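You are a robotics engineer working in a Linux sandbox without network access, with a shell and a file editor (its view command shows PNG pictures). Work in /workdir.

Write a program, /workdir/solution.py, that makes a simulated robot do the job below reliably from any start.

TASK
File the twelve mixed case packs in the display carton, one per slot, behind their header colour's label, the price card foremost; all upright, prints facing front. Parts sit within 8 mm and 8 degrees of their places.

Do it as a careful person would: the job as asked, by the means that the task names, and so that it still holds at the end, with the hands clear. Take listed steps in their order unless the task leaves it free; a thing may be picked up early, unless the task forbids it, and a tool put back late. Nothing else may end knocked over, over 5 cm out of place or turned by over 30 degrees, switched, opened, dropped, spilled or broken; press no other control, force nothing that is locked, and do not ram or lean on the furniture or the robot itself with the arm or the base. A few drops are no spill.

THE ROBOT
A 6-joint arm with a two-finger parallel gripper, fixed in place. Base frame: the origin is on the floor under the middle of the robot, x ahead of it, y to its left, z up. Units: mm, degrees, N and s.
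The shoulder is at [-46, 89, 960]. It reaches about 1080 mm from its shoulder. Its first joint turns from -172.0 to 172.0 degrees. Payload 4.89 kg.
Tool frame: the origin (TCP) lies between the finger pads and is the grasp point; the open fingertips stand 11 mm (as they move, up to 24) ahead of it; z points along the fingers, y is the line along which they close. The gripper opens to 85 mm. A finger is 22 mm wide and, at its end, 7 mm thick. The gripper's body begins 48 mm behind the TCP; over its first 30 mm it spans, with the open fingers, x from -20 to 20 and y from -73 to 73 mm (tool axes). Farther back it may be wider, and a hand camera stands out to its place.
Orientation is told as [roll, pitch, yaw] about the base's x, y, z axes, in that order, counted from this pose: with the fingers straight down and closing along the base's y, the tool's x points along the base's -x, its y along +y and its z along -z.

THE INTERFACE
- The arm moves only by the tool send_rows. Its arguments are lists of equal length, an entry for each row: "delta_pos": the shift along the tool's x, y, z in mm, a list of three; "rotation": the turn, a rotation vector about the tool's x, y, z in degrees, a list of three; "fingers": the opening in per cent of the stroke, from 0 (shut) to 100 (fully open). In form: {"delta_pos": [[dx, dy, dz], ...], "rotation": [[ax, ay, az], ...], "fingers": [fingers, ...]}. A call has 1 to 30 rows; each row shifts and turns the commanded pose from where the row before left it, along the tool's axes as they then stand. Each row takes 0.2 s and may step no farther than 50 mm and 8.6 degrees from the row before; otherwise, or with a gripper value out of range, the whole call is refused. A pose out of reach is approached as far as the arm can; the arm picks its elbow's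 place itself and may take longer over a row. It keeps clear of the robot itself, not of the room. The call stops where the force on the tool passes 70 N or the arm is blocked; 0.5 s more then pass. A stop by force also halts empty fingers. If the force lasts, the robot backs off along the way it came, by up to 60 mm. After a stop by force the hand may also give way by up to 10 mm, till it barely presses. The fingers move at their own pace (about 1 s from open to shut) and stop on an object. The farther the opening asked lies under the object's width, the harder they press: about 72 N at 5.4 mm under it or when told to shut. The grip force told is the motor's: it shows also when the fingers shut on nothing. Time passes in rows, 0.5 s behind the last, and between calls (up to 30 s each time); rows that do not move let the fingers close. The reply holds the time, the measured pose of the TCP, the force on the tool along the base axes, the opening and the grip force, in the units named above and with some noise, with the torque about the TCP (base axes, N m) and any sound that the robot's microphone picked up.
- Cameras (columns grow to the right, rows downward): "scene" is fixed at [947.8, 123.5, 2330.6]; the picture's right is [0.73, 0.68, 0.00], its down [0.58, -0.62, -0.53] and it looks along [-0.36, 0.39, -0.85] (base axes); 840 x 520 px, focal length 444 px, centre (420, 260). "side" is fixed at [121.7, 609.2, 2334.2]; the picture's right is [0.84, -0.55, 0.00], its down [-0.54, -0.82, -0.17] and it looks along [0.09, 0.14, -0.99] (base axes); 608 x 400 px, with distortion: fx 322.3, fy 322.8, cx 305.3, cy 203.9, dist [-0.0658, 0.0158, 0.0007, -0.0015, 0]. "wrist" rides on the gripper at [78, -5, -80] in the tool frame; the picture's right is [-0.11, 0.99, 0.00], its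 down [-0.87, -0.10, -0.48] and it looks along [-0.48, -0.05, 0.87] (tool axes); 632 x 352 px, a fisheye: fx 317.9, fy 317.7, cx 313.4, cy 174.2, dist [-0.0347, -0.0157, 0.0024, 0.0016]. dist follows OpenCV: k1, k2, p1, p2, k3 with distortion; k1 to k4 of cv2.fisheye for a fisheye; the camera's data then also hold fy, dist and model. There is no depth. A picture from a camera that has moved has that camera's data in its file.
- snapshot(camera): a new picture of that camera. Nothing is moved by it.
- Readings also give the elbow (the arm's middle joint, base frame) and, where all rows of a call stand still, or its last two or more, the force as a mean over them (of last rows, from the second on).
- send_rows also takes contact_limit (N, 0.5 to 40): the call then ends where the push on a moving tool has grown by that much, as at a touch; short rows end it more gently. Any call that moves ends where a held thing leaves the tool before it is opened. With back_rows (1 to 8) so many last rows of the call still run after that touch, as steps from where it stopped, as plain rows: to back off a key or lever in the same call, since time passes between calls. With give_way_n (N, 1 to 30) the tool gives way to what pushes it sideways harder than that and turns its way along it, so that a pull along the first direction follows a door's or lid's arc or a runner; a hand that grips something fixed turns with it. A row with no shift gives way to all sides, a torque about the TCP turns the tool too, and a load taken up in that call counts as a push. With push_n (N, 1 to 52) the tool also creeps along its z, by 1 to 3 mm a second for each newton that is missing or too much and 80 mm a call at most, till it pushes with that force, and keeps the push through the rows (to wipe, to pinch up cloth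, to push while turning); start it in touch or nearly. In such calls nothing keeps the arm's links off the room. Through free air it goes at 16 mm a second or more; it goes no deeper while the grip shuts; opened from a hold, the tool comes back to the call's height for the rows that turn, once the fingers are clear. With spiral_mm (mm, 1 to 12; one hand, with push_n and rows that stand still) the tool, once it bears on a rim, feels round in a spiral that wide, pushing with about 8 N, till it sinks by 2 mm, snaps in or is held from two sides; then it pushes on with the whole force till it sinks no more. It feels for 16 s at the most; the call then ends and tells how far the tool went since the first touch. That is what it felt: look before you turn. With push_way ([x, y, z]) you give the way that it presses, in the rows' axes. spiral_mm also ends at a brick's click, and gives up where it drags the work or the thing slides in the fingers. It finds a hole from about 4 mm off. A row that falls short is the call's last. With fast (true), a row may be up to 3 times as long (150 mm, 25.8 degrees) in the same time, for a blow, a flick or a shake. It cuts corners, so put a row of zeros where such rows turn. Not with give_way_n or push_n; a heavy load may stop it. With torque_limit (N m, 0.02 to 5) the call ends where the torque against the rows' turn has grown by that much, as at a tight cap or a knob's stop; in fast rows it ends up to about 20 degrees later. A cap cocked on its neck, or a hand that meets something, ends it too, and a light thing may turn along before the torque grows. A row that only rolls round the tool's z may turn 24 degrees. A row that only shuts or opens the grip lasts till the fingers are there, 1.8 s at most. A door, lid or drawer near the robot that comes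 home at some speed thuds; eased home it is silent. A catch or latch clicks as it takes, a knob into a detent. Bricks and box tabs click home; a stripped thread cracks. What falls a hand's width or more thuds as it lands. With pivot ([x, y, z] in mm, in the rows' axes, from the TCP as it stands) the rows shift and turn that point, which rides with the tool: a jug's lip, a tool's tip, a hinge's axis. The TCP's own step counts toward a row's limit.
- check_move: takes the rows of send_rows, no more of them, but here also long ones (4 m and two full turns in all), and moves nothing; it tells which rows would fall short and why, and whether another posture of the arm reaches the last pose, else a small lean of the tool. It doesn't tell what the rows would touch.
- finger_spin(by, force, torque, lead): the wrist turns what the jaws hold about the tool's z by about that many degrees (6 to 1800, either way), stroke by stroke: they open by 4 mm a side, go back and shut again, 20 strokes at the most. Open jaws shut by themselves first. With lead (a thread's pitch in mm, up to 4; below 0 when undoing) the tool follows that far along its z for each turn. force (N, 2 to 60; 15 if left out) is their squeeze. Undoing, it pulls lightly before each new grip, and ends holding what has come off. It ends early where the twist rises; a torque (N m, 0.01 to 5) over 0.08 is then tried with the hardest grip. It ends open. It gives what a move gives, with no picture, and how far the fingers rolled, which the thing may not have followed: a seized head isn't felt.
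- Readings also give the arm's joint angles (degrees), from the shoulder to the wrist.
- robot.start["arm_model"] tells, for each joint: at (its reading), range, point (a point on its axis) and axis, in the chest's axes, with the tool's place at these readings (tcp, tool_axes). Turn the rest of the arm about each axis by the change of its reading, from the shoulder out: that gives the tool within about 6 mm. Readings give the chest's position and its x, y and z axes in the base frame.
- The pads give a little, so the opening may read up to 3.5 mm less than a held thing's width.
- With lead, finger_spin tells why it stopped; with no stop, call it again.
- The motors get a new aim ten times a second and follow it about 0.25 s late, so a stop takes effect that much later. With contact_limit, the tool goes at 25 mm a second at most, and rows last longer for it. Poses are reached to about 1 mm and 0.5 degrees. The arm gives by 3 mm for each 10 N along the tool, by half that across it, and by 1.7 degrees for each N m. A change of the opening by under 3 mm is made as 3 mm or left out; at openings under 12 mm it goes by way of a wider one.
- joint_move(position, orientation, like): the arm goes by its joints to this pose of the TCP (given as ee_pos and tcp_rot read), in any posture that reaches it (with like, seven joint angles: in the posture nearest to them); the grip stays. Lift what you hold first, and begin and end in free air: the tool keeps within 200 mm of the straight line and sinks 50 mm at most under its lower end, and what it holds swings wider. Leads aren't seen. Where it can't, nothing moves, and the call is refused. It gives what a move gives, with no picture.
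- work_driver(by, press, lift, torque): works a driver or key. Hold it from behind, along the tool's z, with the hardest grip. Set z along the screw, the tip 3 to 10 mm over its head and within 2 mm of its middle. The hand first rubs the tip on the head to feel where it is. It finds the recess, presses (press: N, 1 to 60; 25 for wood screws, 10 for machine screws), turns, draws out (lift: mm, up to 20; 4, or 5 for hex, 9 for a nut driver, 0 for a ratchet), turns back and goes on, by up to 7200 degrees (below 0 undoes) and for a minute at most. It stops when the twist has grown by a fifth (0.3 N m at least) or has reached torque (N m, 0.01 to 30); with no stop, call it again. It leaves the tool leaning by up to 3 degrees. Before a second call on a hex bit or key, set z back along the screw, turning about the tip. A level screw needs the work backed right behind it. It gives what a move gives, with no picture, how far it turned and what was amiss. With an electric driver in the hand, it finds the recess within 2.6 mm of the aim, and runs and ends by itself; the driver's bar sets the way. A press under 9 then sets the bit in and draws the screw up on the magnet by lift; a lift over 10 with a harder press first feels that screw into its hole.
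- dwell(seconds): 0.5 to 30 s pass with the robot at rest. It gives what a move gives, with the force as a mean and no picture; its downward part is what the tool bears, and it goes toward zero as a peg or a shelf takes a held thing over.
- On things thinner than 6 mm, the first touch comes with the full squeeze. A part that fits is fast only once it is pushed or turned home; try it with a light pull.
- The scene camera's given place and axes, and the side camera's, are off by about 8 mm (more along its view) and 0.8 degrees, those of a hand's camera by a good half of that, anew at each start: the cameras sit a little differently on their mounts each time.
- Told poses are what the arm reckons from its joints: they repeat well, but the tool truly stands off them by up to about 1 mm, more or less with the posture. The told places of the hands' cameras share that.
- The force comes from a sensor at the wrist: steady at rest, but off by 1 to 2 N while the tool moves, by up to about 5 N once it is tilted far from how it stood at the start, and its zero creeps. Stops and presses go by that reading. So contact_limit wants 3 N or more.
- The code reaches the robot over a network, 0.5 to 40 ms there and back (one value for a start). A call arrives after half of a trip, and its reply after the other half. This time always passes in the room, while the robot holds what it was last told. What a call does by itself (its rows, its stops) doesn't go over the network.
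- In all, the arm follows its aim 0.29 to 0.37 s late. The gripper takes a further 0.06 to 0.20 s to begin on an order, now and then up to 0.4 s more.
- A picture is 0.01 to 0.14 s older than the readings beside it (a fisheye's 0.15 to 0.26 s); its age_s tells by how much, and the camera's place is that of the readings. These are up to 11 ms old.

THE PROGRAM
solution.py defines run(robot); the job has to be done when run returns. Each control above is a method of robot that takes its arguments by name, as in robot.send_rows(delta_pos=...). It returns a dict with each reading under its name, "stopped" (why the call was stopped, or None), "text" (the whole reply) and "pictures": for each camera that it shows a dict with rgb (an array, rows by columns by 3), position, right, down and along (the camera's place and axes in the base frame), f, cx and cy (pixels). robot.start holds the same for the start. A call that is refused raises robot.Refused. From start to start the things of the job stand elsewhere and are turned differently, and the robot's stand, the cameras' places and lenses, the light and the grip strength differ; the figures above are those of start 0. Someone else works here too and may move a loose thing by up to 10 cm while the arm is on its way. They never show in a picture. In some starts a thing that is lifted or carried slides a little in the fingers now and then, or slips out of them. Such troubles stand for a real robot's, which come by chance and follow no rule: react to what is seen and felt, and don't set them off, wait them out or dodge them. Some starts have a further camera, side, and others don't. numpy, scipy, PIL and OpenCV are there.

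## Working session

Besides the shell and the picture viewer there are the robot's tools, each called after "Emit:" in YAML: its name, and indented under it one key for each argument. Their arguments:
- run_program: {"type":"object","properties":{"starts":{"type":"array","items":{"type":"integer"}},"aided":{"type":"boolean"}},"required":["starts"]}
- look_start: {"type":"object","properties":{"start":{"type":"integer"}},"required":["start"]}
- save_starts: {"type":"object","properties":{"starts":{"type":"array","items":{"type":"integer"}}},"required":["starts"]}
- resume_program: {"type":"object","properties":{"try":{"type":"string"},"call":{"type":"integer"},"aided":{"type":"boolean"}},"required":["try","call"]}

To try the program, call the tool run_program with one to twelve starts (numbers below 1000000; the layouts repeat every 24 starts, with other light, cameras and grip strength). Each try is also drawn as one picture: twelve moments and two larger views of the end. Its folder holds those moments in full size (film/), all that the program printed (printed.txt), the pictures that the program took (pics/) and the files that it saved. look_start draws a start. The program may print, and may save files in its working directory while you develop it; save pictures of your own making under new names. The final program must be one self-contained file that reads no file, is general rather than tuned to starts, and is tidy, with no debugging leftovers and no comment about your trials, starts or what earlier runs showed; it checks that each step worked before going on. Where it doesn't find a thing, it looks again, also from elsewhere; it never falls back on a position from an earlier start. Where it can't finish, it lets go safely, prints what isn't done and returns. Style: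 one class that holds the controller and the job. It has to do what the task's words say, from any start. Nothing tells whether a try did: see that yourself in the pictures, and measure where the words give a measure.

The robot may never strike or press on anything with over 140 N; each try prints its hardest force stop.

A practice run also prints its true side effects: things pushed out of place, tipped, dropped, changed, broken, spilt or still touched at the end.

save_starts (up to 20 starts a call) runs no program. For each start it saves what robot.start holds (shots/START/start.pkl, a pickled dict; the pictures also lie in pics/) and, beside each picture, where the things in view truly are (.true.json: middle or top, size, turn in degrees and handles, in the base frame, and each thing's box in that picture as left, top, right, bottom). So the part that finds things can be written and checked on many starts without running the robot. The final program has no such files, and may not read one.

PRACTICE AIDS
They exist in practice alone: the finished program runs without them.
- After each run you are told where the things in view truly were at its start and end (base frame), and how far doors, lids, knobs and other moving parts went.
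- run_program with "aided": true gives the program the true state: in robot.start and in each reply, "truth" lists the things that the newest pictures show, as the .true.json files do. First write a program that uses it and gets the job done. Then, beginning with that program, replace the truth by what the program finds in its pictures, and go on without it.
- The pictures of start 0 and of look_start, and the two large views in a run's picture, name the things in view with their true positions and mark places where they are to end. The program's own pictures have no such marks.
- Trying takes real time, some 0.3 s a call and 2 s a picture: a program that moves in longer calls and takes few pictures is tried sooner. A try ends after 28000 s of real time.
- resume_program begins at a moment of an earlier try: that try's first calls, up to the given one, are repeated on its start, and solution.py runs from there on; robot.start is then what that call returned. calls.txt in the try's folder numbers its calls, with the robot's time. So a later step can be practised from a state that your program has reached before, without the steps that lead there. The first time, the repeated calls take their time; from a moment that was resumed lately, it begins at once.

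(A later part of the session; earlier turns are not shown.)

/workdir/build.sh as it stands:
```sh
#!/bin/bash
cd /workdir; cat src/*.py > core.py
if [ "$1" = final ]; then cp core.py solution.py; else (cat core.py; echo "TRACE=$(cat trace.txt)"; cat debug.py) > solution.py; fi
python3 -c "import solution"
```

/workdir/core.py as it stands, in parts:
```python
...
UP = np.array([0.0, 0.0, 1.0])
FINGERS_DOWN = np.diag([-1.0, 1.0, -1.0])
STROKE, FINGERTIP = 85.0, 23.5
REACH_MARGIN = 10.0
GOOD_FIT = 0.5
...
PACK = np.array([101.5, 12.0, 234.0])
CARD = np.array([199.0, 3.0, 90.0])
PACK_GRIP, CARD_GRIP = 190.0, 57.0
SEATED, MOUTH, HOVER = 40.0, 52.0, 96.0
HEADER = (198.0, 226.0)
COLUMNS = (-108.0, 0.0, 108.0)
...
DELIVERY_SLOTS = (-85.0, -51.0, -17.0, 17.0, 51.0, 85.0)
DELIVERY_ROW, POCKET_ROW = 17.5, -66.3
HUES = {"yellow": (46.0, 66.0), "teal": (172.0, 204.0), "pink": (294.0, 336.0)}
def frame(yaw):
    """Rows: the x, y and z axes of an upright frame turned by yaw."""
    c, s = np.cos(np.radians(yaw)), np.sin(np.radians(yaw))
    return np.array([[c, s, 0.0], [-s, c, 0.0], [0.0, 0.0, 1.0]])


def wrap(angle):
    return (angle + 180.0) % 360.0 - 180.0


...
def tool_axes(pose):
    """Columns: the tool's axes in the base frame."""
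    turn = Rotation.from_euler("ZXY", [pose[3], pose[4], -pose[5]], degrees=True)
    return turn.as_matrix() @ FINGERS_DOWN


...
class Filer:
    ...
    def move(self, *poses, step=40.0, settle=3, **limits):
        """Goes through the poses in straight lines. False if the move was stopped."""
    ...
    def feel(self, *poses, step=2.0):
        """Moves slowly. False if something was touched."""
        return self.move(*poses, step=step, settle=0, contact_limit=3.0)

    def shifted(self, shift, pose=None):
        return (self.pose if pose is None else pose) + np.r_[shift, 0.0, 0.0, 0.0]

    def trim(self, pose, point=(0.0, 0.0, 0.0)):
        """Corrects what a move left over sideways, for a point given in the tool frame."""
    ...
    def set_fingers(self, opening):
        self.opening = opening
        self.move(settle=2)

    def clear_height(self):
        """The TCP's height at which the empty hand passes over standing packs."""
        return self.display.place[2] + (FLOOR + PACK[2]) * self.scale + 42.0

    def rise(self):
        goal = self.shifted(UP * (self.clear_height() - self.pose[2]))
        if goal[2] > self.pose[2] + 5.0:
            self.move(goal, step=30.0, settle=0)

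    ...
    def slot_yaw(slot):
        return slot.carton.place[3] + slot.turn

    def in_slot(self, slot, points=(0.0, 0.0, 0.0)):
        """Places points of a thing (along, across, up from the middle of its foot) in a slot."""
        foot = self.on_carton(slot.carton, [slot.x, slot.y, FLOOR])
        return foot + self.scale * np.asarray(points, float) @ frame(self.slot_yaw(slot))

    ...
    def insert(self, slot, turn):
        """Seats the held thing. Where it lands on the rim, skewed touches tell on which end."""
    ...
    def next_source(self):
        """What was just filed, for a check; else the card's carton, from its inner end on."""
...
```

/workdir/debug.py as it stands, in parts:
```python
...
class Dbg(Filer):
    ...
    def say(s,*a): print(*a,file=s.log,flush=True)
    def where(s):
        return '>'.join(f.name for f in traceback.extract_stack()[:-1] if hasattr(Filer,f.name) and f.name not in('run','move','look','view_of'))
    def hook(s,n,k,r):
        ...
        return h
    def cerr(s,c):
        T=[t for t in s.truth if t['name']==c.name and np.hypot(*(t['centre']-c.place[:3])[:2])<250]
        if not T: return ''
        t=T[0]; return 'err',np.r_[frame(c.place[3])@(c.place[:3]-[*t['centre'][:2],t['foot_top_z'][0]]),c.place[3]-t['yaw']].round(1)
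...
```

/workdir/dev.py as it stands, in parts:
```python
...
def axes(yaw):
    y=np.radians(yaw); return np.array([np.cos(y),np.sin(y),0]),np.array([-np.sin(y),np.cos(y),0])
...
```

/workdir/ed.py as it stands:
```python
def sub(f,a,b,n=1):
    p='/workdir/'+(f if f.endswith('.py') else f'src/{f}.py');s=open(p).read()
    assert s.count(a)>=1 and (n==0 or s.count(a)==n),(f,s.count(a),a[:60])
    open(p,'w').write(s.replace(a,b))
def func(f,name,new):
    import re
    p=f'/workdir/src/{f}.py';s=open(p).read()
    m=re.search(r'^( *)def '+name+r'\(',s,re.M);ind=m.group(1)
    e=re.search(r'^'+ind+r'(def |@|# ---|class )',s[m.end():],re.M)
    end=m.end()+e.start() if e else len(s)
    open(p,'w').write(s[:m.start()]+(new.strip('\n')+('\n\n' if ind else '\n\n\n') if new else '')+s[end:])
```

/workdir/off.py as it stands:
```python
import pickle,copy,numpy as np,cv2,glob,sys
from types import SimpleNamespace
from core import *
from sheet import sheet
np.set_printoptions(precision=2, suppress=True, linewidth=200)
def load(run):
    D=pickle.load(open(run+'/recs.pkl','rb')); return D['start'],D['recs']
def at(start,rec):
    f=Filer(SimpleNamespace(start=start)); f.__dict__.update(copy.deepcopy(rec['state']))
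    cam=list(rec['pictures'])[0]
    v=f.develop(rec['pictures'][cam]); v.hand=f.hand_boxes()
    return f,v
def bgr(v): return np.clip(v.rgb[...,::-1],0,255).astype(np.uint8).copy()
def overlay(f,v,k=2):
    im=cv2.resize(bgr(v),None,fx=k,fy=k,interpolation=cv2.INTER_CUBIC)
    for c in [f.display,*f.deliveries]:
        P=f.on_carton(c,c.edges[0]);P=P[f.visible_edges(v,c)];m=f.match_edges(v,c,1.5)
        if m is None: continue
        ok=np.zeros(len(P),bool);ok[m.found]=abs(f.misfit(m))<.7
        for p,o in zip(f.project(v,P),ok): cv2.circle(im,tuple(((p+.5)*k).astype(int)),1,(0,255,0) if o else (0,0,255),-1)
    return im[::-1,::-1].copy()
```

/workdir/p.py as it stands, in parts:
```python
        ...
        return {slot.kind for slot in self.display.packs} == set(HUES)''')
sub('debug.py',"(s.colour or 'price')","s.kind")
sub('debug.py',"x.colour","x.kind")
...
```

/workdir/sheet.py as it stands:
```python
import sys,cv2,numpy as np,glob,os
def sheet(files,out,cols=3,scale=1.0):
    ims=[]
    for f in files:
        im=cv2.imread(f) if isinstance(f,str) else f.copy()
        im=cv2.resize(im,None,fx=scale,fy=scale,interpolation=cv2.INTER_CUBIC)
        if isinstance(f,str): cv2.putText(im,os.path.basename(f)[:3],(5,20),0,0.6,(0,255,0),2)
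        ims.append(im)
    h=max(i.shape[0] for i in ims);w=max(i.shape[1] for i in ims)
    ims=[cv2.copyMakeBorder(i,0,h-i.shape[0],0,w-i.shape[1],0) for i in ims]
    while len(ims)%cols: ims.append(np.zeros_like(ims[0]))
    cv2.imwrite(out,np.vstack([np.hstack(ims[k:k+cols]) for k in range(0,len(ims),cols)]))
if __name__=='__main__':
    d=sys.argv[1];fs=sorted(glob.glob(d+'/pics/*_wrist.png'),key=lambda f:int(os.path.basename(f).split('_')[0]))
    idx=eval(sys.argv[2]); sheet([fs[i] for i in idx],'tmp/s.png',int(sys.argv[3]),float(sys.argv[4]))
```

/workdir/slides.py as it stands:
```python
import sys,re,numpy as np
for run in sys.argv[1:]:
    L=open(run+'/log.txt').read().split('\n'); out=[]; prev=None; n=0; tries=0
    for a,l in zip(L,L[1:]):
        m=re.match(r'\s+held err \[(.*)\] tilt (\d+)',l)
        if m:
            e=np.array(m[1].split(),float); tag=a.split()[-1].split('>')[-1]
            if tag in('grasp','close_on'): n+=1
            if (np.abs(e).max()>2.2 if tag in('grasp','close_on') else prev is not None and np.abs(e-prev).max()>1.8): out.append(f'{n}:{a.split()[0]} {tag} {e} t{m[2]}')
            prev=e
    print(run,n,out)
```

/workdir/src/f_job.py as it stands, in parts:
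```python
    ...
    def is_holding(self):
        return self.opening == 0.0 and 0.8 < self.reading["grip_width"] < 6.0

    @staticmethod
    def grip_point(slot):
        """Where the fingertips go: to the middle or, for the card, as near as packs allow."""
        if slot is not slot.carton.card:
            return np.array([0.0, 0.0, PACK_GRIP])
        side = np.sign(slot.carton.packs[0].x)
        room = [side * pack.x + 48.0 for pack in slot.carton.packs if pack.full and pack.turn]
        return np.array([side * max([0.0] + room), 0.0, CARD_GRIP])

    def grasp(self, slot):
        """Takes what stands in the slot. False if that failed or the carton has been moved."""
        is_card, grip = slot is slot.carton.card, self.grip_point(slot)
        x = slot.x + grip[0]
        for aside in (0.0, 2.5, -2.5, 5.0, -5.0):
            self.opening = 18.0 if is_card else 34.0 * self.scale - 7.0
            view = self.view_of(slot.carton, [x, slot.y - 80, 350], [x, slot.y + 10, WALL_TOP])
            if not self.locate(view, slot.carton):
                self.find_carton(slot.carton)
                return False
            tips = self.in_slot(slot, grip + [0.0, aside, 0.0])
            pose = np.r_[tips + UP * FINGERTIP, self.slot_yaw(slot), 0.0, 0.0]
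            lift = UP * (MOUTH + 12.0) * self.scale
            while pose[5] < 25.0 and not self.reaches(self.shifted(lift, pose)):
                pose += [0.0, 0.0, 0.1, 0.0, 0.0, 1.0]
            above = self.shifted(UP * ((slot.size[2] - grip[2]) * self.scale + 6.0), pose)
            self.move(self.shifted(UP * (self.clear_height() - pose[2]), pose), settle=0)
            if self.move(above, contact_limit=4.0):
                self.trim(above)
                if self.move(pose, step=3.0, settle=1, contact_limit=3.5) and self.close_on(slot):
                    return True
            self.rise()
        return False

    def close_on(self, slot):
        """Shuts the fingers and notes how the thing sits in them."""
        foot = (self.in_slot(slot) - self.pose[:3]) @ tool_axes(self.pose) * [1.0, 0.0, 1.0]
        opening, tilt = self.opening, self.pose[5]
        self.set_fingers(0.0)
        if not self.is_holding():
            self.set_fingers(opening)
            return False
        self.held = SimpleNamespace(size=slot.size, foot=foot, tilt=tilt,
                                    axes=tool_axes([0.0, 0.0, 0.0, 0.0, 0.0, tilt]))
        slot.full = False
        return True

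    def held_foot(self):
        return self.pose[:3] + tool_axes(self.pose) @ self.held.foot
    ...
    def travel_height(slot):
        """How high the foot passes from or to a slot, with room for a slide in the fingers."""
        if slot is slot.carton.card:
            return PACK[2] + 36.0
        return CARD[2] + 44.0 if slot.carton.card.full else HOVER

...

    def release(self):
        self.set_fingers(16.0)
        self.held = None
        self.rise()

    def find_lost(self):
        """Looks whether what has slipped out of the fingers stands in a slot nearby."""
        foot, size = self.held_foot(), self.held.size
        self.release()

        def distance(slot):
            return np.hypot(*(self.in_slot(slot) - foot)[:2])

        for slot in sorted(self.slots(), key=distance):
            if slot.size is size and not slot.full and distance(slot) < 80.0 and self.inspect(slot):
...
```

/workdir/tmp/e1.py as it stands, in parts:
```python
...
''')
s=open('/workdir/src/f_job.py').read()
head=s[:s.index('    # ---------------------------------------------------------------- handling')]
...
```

Emit:
resume_program:
  try: "014_start5"
  call: 306
  aided: true

```text
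start 5: the program ran to its end; ended at 563 s after 43 calls; force stops 0; side effects: filed b5 is still touched; picture: runs/016_start5/film.png
truly, at the start (base frame, mm): yellow-topped case pack middle [228.0, 764.0, 876.0], turned 45.0 degrees; teal-topped case pack middle [177.0, 815.0, 876.0], turned 45.0 degrees; pink-topped case pack middle [767.0, 306.0, 876.0], turned -133.0 degrees; pink-topped case pack middle [151.0, 842.0, 876.0], turned 45.0 degrees; yellow-topped case pack middle [202.0, 789.0, 876.0], turned 45.0 degrees; teal-topped case pack middle [684.0, 381.0, 876.0], turned -132.0 degrees; pink-topped case pack middle [281.0, 711.0, 876.0], turned 45.0 degrees; yellow-topped case pack middle [658.0, 404.0, 876.0], turned -132.0 degrees; teal-topped case pack middle [255.0, 737.0, 876.0], turned 45.0 degrees; yellow-topped case pack middle [739.0, 330.0, 876.0], turned -132.0 degrees; teal-topped case pack middle [712.0, 355.0, 876.0], turned -132.0 degrees; pink-topped case pack middle [631.0, 428.0, 876.0], turned -132.0 degrees; price card middle [641.0, 298.0, 798.0], turned -42.0 degrees
truly, at the end (base frame, mm): yellow-topped case pack middle [228.0, 764.0, 876.0], turned 45.0 degrees; teal-topped case pack middle [177.0, 815.0, 876.0], turned 45.0 degrees; pink-topped case pack middle [766.0, 307.0, 876.0], turned -133.0 degrees; pink-topped case pack middle [151.0, 842.0, 876.0], turned 45.0 degrees; yellow-topped case pack middle [202.0, 789.0, 876.0], turned 45.0 degrees; teal-topped case pack middle [586.0, 532.0, 876.0], turned -42.0 degrees; pink-topped case pack middle [281.0, 711.0, 876.0], turned 45.0 degrees; yellow-topped case pack middle [413.0, 687.0, 876.0], turned -42.0 degrees; teal-topped case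 pack middle [255.0, 737.0, 876.0], turned 45.0 degrees; yellow-topped case pack middle [746.0, 325.0, 876.0], turned -132.0 degrees; teal-topped case pack middle [560.0, 500.0, 876.0], turned -42.0 degrees; pink-topped case pack middle [499.0, 608.0, 876.0], turned -42.0 degrees; price card middle [641.0, 298.0, 798.0], turned -42.0 degrees; display carton middle [456.0, 563.0, 775.0], turned -42.0 degrees; delivery carton middle [688.0, 351.0, 775.0], turned -42.0 degrees; packed phone case middle [649.0, 725.0, 750.0], turned -33.0 degrees
up 20.0 15.9 [-0.5, -0.4, -1.1] [  2.  -5. -84.] 2 -42.0
open 20.0 20.0 [-0.5, -0.3, -1.1] [  2.  -6. -84.] 2 -42.0
open 19.0 24.1 [-0.3, -0.4, -0.8] [  2.  -6. -84.] 3 -42.0
open 19.0 28.1 [-0.5, -0.2, -1.2] [  2.  -8. -84.] 3 -42.0
dz0 20.0 15.9 [-0.2, 0.4, -0.7] [   2.   -0. -103.] 0 -42.0
dz4 24.0 15.9 [-0.5, 0.0, -0.5] [   2.    1. -103.] 1 -42.0
dz8 28.0 15.9 [-0.4, -0.3, -0.2] [   3.   -4. -103.] 1 -42.0
dz12 32.0 15.9 [-0.2, -0.1, -0.6] [   3.   -4. -103.] 1 -42.0
VERDICT BAD 4 worst 5.6 [('yello', 186, 87, 2), ('teal-', 492, 87, 2), ('pink-', 403, -91, 2), ('pink-', 413, 87, 1)] []
```

```bash
cd /workdir && python3 - <<'EOF'
import sys; sys.path.insert(0,'/workdir')
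from ed import *
sub('debug.py',"not in('run','move','look','view_of'))","not in('run','move','look','view_of','send','feel'))")
EOF
for s in 2 14 15 16 17; do echo "== $s $(grep CAL runs/014_start$s/log.txt | cut -c1-75) grasp pics: $(grep -c 'file>grasp$' runs/014_start$s/log.txt)"; done; python3 slides.py runs/014_start{2,14,15,16,17}; for s in 15 16 17; do echo == $s; grep -B12 "LOWER.* h [4-9][0-9]" runs/014_start$s/log.txt | grep "held\|search\|LOWER" | cut -c1-130;  grep "LOWER.*skew -\?3" runs/014_start$s/log.txt; done
```

```text
== 2 CAL True [-2.22 -0.37 -6.85 -0.07  0.16 -0.24] 0.9499444405446247 [517.79 4 grasp pics: 13
== 14 CAL True [ 3.53 -4.16 -5.24  0.15  0.31  0.45] 1.008891152315349 [464.05 58 grasp pics: 13
== 15 CAL True [ 3.15  0.98 -0.15 -0.06 -0.14  0.13] 0.9939795784357335 [437.93 5 grasp pics: 18
== 16 CAL True [ -3.01   0.61 -10.08  -0.18   0.1    0.35] 0.9366481608973457 [55 grasp pics: 21
== 17 CAL True [-4.22  1.74 19.44 -0.38 -0.27 -0.01] 1.0287804572603836 [516.4  5 grasp pics: 20
runs/014_start2 13 ['7:#247 lower [-1.2 -0.  -4. ] t1', '10:#340 lower [-0.5 -0.9 -3.4] t0']
runs/014_start14 13 []
runs/014_start15 13 []
runs/014_start16 13 ['13:#490 carry [ -1.2  -0.3 -16.5] t1', '13:#498 lower [-2.  -0.2 -2.7] t1']
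runs/014_start17 13 []
== 15
   held err [-0.4  0.5 -0.4] tilt 1 yaw -180
   search dis 0.93 moved [-0.2 -0.1  0.  -0. ] err [ 0.1  0.9 -0.2  0.3] 2nd 0.5
   held err [-1.2  0.3  0.1] tilt 0 yaw 180
   search dis 0.92 moved [-0.1 -0.   0.   0. ] err [ 0.   0.9 -0.2  0.3] 2nd 0.52
   LOWER (-108.0, 55.5) along 0.0 skew 0.0 h 48.8
   held err [-0.8 -0.4 -0.3] tilt 0 yaw 180
   search dis 0.92 moved [-0.1 -0.1  0.  -0. ] err [ 0.1  0.7 -0.2  0.3] 2nd 0.53
   LOWER (-108.0, 55.5) along 0.0 skew 3.5 h 52.4
   LOWER (-108.0, 55.5) along 0.0 skew 3.5 h 52.4
   LOWER (-108.0, 55.5) along 2.0 skew -3.5 h 0.7
== 16
   held err [ -1.2  -0.3 -16.5] tilt 1 yaw 1
   search dis 0.8 moved [ 0.7 -0.3  0.  -0. ] err [ 1.6  1.5  0.2 -0.3] 2nd 0.52
   held err [ -1.5   0.4 -16.6] tilt 1 yaw 0
   search dis 0.91 moved [-0.6 -0.4  0.  -0.1] err [ 1.6  0.8  0.2 -0.4] 2nd 0.59
   LOWER (-108.0, -40.5) along 0.0 skew 0.0 h 67.3
   held err [-2.  -0.2 -2.7] tilt 1 yaw 0
   search dis 0.9 moved [-0.   0.1  0.   0. ] err [ 1.5  0.9  0.2 -0.3] 2nd 0.52
   LOWER (-108.0, -40.5) along 0.0 skew 3.5 h 56.3
   LOWER (-108.0, -40.5) along 0.0 skew 3.5 h 56.3
   LOWER (-108.0, -40.5) along 2.0 skew -3.5 h 1.8
== 17
   held err [-0.3  0.1 -0.6] tilt 1 yaw 0
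   search dis 0.91 moved [-0.5 -0.1  0.   0.2] err [ 0.4  0.5 -0.2  0.2] 2nd 0.57
   held err [ 0.4 -0.5 -0.8] tilt 1 yaw 0
   search dis 0.87 moved [ 0.1 -0.1  0.  -0.2] err [ 0.5  0.5 -0.2  0. ] 2nd 0.43
   LOWER (108.0, 23.5) along 0.0 skew 0.0 h 50.5
   held err [-1.   0.5 -1.6] tilt 1 yaw -180
   search dis 0.74 moved [0.  0.3 0.  0.1] err [ 1.   1.7 -0.2  0.2] 2nd 0.43
   held err [-0.7  0.5 -1.9] tilt 0 yaw -180
   search dis 0.43 moved [0. 0. 0. 0.] err [ 1.   1.7 -0.2  0.2] 2nd 0.29
   LOWER (0.0, -40.5) along 0.0 skew 0.0 h 47.8
   held err [-1.2  0.  -0.3] tilt 1 yaw 180
   search dis 0.41 moved [0. 0. 0. 0.] err [ 1.   1.7 -0.2  0.2] 2nd 0.29
   LOWER (0.0, -40.5) along 0.0 skew 3.5 h 52.3
   LOWER (108.0, 23.5) along 0.0 skew 3.5 h 2.0
   LOWER (0.0, -40.5) along 0.0 skew 3.5 h 52.3
   LOWER (0.0, -40.5) along 2.0 skew -3.5 h 0.7
```

```bash
cd /workdir && cat > gstop.py <<'EOF'
import sys,re,numpy as np
for run in sys.argv[1:]:
    L=open(run+'/log.txt').read().split('\n'); tag=''; out=[]
    for l in L:
        m=re.match(r'CAL True \[.*?\] ([\d.]+) \[(.*?)\]',l)
        if m: s=float(m[1]); z0=float(m[2].split()[2])
        if ' pic ' in l: tag=l.split()[-1]
        if l.startswith('   grip'): tag=''
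        if tag.endswith('grasp') and 'stopped' in l:
            z=float(re.search(r'\[.*?, .*?, (.*?)\]',l)[1]); out.append((l.split()[0],round(z0+239*s-(z-23.5))))
    print(run,round(s,2),out)
EOF
python3 gstop.py runs/014_start{15,16,17} runs/012_start{1,3,6,9,10,11,12,13}; python3 gstop.py runs/014_start5 | cut -c1-400
```

```text
runs/014_start15 0.99 [('#111', 40), ('#181', 39), ('#250', 40), ('#341', 40), ('#350', 43)]
runs/014_start16 0.94 [('#99', 8), ('#106', 7), ('#116', 2), ('#304', 40), ('#311', 7), ('#434', 10), ('#441', 8), ('#448', 4)]
runs/014_start17 1.03 [('#104', 40), ('#111', 43), ('#176', 40), ('#306', 40), ('#381', 45), ('#388', 44), ('#459', 40)]
runs/012_start1 0.98 []
runs/012_start3 1.08 []
runs/012_start6 1.01 []
runs/012_start9 1.05 []
runs/012_start10 1.06 []
runs/012_start11 1.03 []
runs/012_start12 0.99 []
runs/012_start13 1.05 []
runs/014_start5 1.08 [('#62', 40), ('#69', 42), ('#105', 39), ('#115', 1), ('#122', 44), ('#129', 2), ('#139', 44), ('#180', 41), ('#187', 46), ('#195', 45), ('#202', 1), ('#209', 45), ('#248', 40), ('#255', 2), ('#263', 41), ('#271', 1), ('#278', 46), ('#361', 6), ('#370', 7), ('#377', 40), ('#385', 4), ('#392', 38), ('#405', 7), ('#412', 6), ('#420', 39), ('#427', 1), ('#465', 40), ('#473', 44),
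```

```bash
cd /workdir && python3 - <<'EOF'
from off import *
st,R=load('runs/014_start16')
ims=[]
for i,r in enumerate(R):
    if r['tag'].endswith('grasp') and (90<r['call']<125 or 295<r['call']<320 or 425<r['call']<460):
        f,v=at(st,r); sl=f.next_source(); F=frame(f.slot_yaw(sl)); c=f.in_slot(sl)
        T=sorted([t for t in r['truth'] if 'topped' in t['name']],key=lambda t:np.linalg.norm(t['centre']-c))[:2]
        print(r['call'],sl.x,[((F@(t['centre']-c))[1].round(1),t['tilt']) for t in T])
        if len(ims)<4 and r['call']<125: ims.append(bgr(v)[::-1,::-1])
cv2.imwrite('tmp/a.png',np.vstack([np.hstack(ims[:2]),np.hstack(ims[2:])]))
EOF
grep -A7 "^#96 \|^#97 \|^#103 \|^#104 " runs/014_start16/log.txt | cut -c1-140 | head -16
```

```text
94 -51.0 [(np.float64(1.0), 0), (np.float64(-25.9), 3)]
103 -51.0 [(np.float64(0.6), 0), (np.float64(-26.3), 3)]
110 -51.0 [(np.float64(0.4), 0), (np.float64(-26.4), 3)]
120 -51.0 [(np.float64(0.4), 0), (np.float64(-26.5), 3)]
301 17.0 [(np.float64(3.7), 2), (np.float64(29.8), 2)]
308 17.0 [(np.float64(4.0), 2), (np.float64(30.1), 1)]
315 17.0 [(np.float64(3.9), 2), (np.float64(30.0), 1)]
430 51.0 [(np.float64(-1.3), 2), (np.float64(-25.3), 3)]
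438 51.0 [(np.float64(-1.7), 2), (np.float64(-25.8), 3)]
445 51.0 [(np.float64(-2.0), 2), (np.float64(-26.0), 3)]
452 51.0 [(np.float64(-2.0), 2), (np.float64(-35.9), 3)]
#103 pic 25 file>grasp
   search del 0.78 moved [-0.2 -0.   0.  -0. ] err [0.6 0.1 0.2 0.1] 2nd 0.57
  #104 mv send 155.0 [799.4, 322.1, 1014.9] [-0.2, 0.2, 44.0] [1.1, 0.1, 0.4] 24.5 
  #105 mv send 156.8 [799.6, 321.8, 1003.1] [0.1, -0.3, 44.0] [0.7, -1.3, 1.1] 24.5 
  #106 mv send 158.8 [799.7, 321.8, 989.3] [0.0, -0.2, 44.0] [0.9, -0.2, 2.0] 24.5 ['stopped in row 7: the force on the tool changed by as m
  #107 mv send 159.7 [799.6, 321.7, 1014.8] [0.0, -0.3, 44.0] [0.4, -0.1, 0.7] 24.5 
  #108 mv send 160.8 [801.0, 316.8, 1015.7] [-0.2, 4.8, 44.4] [0.8, 0.1, 0.7] 24.5 
#110 pic 26 file>grasp
```

View /workdir/tmp/a.png

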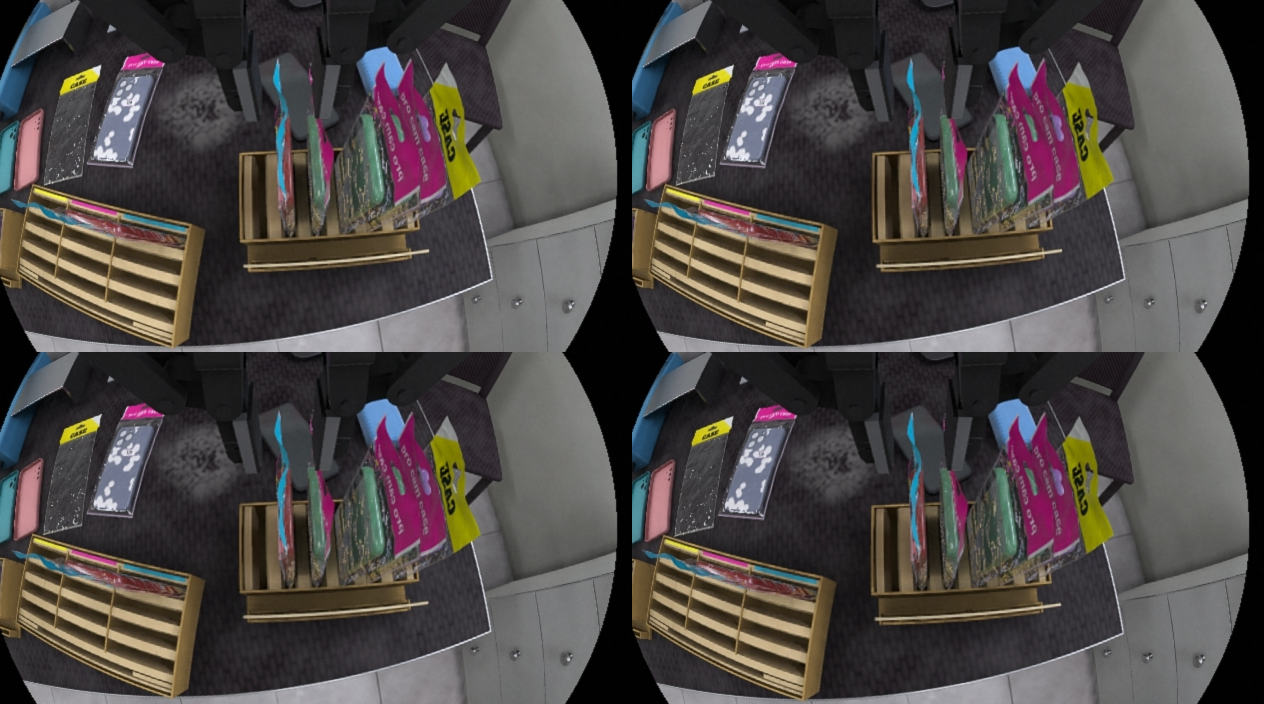

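```bash
cd /workdir && cat > bias.py <<'EOF'
from off import *
A=[]
for run in sys.argv[1:]:
    st,R=load(run); E=[]
    for r in R:
        S=r['state']; h=S.get('held')
        if h is None or 'insert' not in r['tag'] or h.size[2]<100: continue
        D=[t for t in r['truth'] if t['name']=='display carton']; P=[t for t in r['truth'] if 'topped' in t['name']]
        if not D or not P: continue
        Rm=tool_axes(S['pose']); mid=S['pose'][:3]+Rm@(h.foot+h.axes[2]*117*S['scale'])
        t=min(P,key=lambda t:np.linalg.norm(t['centre']-mid)); F=frame(S['pose'][3])
        e=F@(t['centre']-mid); d=F@(S['display'].place[:3]-D[0]['centre'])
        if abs(e).max()<4: E.append([e[0],e[0]+d[0],e[1]+d[1],abs(wrap(S['pose'][3]-S['display'].place[3]))>90])
    E=np.array(E); A+=list(E); print(run[5:],[E[E[:,3]==k,:3].mean(0).round(1).tolist() if (E[:,3]==k).any() else None for k in (0,1)])
A=np.array(A)
for k in (0,1): print(k,A[A[:,3]==k].mean(0),A[A[:,3]==k].std(0))
EOF
python3 bias.py runs/011* runs/012_start{1,3,6,9,10,11,12,13} runs/014_start{2,14,15,16,17}
```

```text
011_start4 [[0.5, 0.1, 0.6], [0.2, 0.4, -0.4]]
011_start8 [[0.5, 0.9, 0.7], [-0.2, -0.7, -0.3]]
012_start1 [[-1.2, -0.2, 0.5], [0.8, -0.6, -0.2]]
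012_start3 [[0.1, -0.2, -0.3], [0.2, 0.5, 0.1]]
012_start6 [[-1.2, -1.9, 0.5], [-0.2, -0.5, -0.7]]
012_start9 [[-0.0, 0.5, 0.9], [0.4, -0.4, -0.6]]
012_start10 [[-0.7, 0.6, 0.8], [0.1, -1.4, 0.0]]
012_start11 [[0.2, 0.3, -0.2], [0.5, 0.6, 0.2]]
012_start12 [[-0.1, -0.1, 1.4], [-0.0, -0.4, -0.9]]
012_start13 [[-1.3, -0.9, 1.3], [-0.1, -0.4, -0.8]]
014_start2 [[-0.8, -0.9, 0.4], [0.8, 1.2, -1.0]]
014_start14 [[-0.2, 0.2, 1.6], [-0.3, -1.5, -0.3]]
014_start15 [[-0.8, -0.7, 1.3], [-0.4, -0.5, -0.9]]
014_start16 [[-1.0, 0.4, 1.6], [0.4, -0.7, -0.9]]
014_start17 [[-0.8, -0.3, 1.3], [-0.9, -1.8, -1.5]]
0 [-0.47 -0.15  0.86  0.  ] [0.84 1.09 0.83 0.  ]
1 [ 0.06 -0.39 -0.64  1.  ] [0.6  0.93 0.62 0.  ]
```

```bash
cd /workdir && cat > tmp/e2.py <<'EOF'
import sys; sys.path.insert(0,'/workdir')
from ed import *
sub('a_head','''PACK_GRIP, CARD_GRIP = 190.0, 57.0
SEATED, MOUTH, HOVER = 40.0, 52.0, 96.0
''','''SEATED, MOUTH, HOVER = 40.0, 52.0, 92.0
''')
sub('a_head','STROKE, FINGERTIP = 85.0, 23.5\n','STROKE, AJAR = 85.0, 13.0\nFINGERTIP, GRIP_DEPTH = 23.5, 36.0\n')
sub('a_head','17.5, -66.3','17.3, -66.3')
s=open('/workdir/src/f_job.py').read()
s=s.replace('''    @staticmethod
    def grip_point(slot):''','''    def grip_point(self, slot):''')
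open('/workdir/src/f_job.py','w').write(s)
func('f_job','grip_point','''
    def grip_point(self, slot):
        """Where the fingertips go: to the middle or, for the card, as near as packs allow."""
        if slot is not slot.carton.card:
            return np.array([0.0, 0.0, PACK[2] - GRIP_DEPTH / self.scale])
        side = np.sign(slot.carton.packs[0].x)
        room = [side * pack.x + 48.0 for pack in slot.carton.packs if pack.full and pack.turn]
        return np.array([side * max([0.0] + room), 0.0, MOUTH + 6.0])
''')
sub('f_job','''            above = self.shifted(UP * ((slot.size[2] - grip[2]) * self.scale + 6.0), pose)
            self.move(self.shifted(UP * (self.clear_height() - pose[2]), pose), settle=0)
            if self.move(above, contact_limit=4.0):
                self.trim(above)
                if self.move(pose, step=3.0, settle=1, contact_limit=3.5) and self.close_on(slot):
                    return True
            self.rise()
        return False
''','''            if self.straddle(pose, (slot.size[2] - grip[2]) * self.scale) and self.close_on(slot):
                return True
            self.rise()
        return False

    def straddle(self, pose, depth):
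        """Brings the fingers down over a top edge. False if they land on something.

        Only their thin ends fit between packs that lean together, so they narrow on the way.
        """
        above, astride = (self.shifted(UP * (depth + gap), pose) for gap in (7.0, -5.5))
        self.move(self.shifted(UP * (self.clear_height() - pose[2]), pose), settle=0)
        if not self.move(above, contact_limit=4.0):
            return False
        self.trim(above)
        self.feel(astride, step=1.5)
        self.set_fingers(AJAR)
        return self.move(pose, step=2.5, settle=1, contact_limit=3.5)
''')
func('f_job','close_on','''
    def close_on(self, slot):
        """Shuts the fingers and notes how the thing sits in them."""
        foot = (self.in_slot(slot) - self.pose[:3]) @ tool_axes(self.pose) * [1.0, 0.0, 1.0]
        tilt = self.pose[5]
        self.set_fingers(0.0)
        if self.is_holding():
            slot.full = False
            self.held = SimpleNamespace(size=slot.size, foot=foot, tilt=tilt,
                                        axes=tool_axes([0.0, 0.0, 0.0, 0.0, 0.0, tilt]))
        else:
            self.set_fingers(self.reading["grip_width"] + AJAR)
        return self.held is not None
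''')
func('f_job','release','''
    def release(self):
        """Lets go, and pinches above the top edge to tell whether the thing clings to a pad."""
        seat, self.held = self.pose, None
        for _ in range(4):
            self.set_fingers(AJAR + 3.0)
            self.move(self.shifted(UP * (GRIP_DEPTH + 6.0)), step=15.0, settle=0)
            self.set_fingers(0.0)
            if not self.is_holding():
                break
            self.feel(seat, step=1.5)
        self.set_fingers(AJAR)
        self.rise()
''')
sub('f_job','return CARD[2] + 44.0 if','return CARD[2] + 40.0 if')
EOF
python3 tmp/e2.py && python3 - <<'EOF'
import sys; sys.path.insert(0,'/workdir')
from ed import *
sub('debug.py','''    def cerr(s,c):''','''    def straddle(s,*a):
        r=super().straddle(*a)
        if not r: s.flags.append(f'straddle#{s.ncall}')
        return r
    def release(s):
        n=s.ncall; super().release()
        if s.ncall-n>5: s.flags.append(f'cling#{s.ncall}')
    def find_lost(s):
        s.flags.append(f'LOST#{s.ncall}'); return super().find_lost()
    def inspect(s,slot):
        r=super().inspect(slot); s.say('   -> inspect',(slot.x,slot.y),r)
        if r is None and 'survey' not in s.where(): s.flags.append(f'NONE#{s.ncall}')
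        if s.ncall>1100: raise KeyError('too long')
        return r
    def cerr(s,c):''')
open('/workdir/trace.txt','w').write("['likely_bearing','grasp','carry','insert']")
EOF
./build.sh
```

```text
(no output)
```

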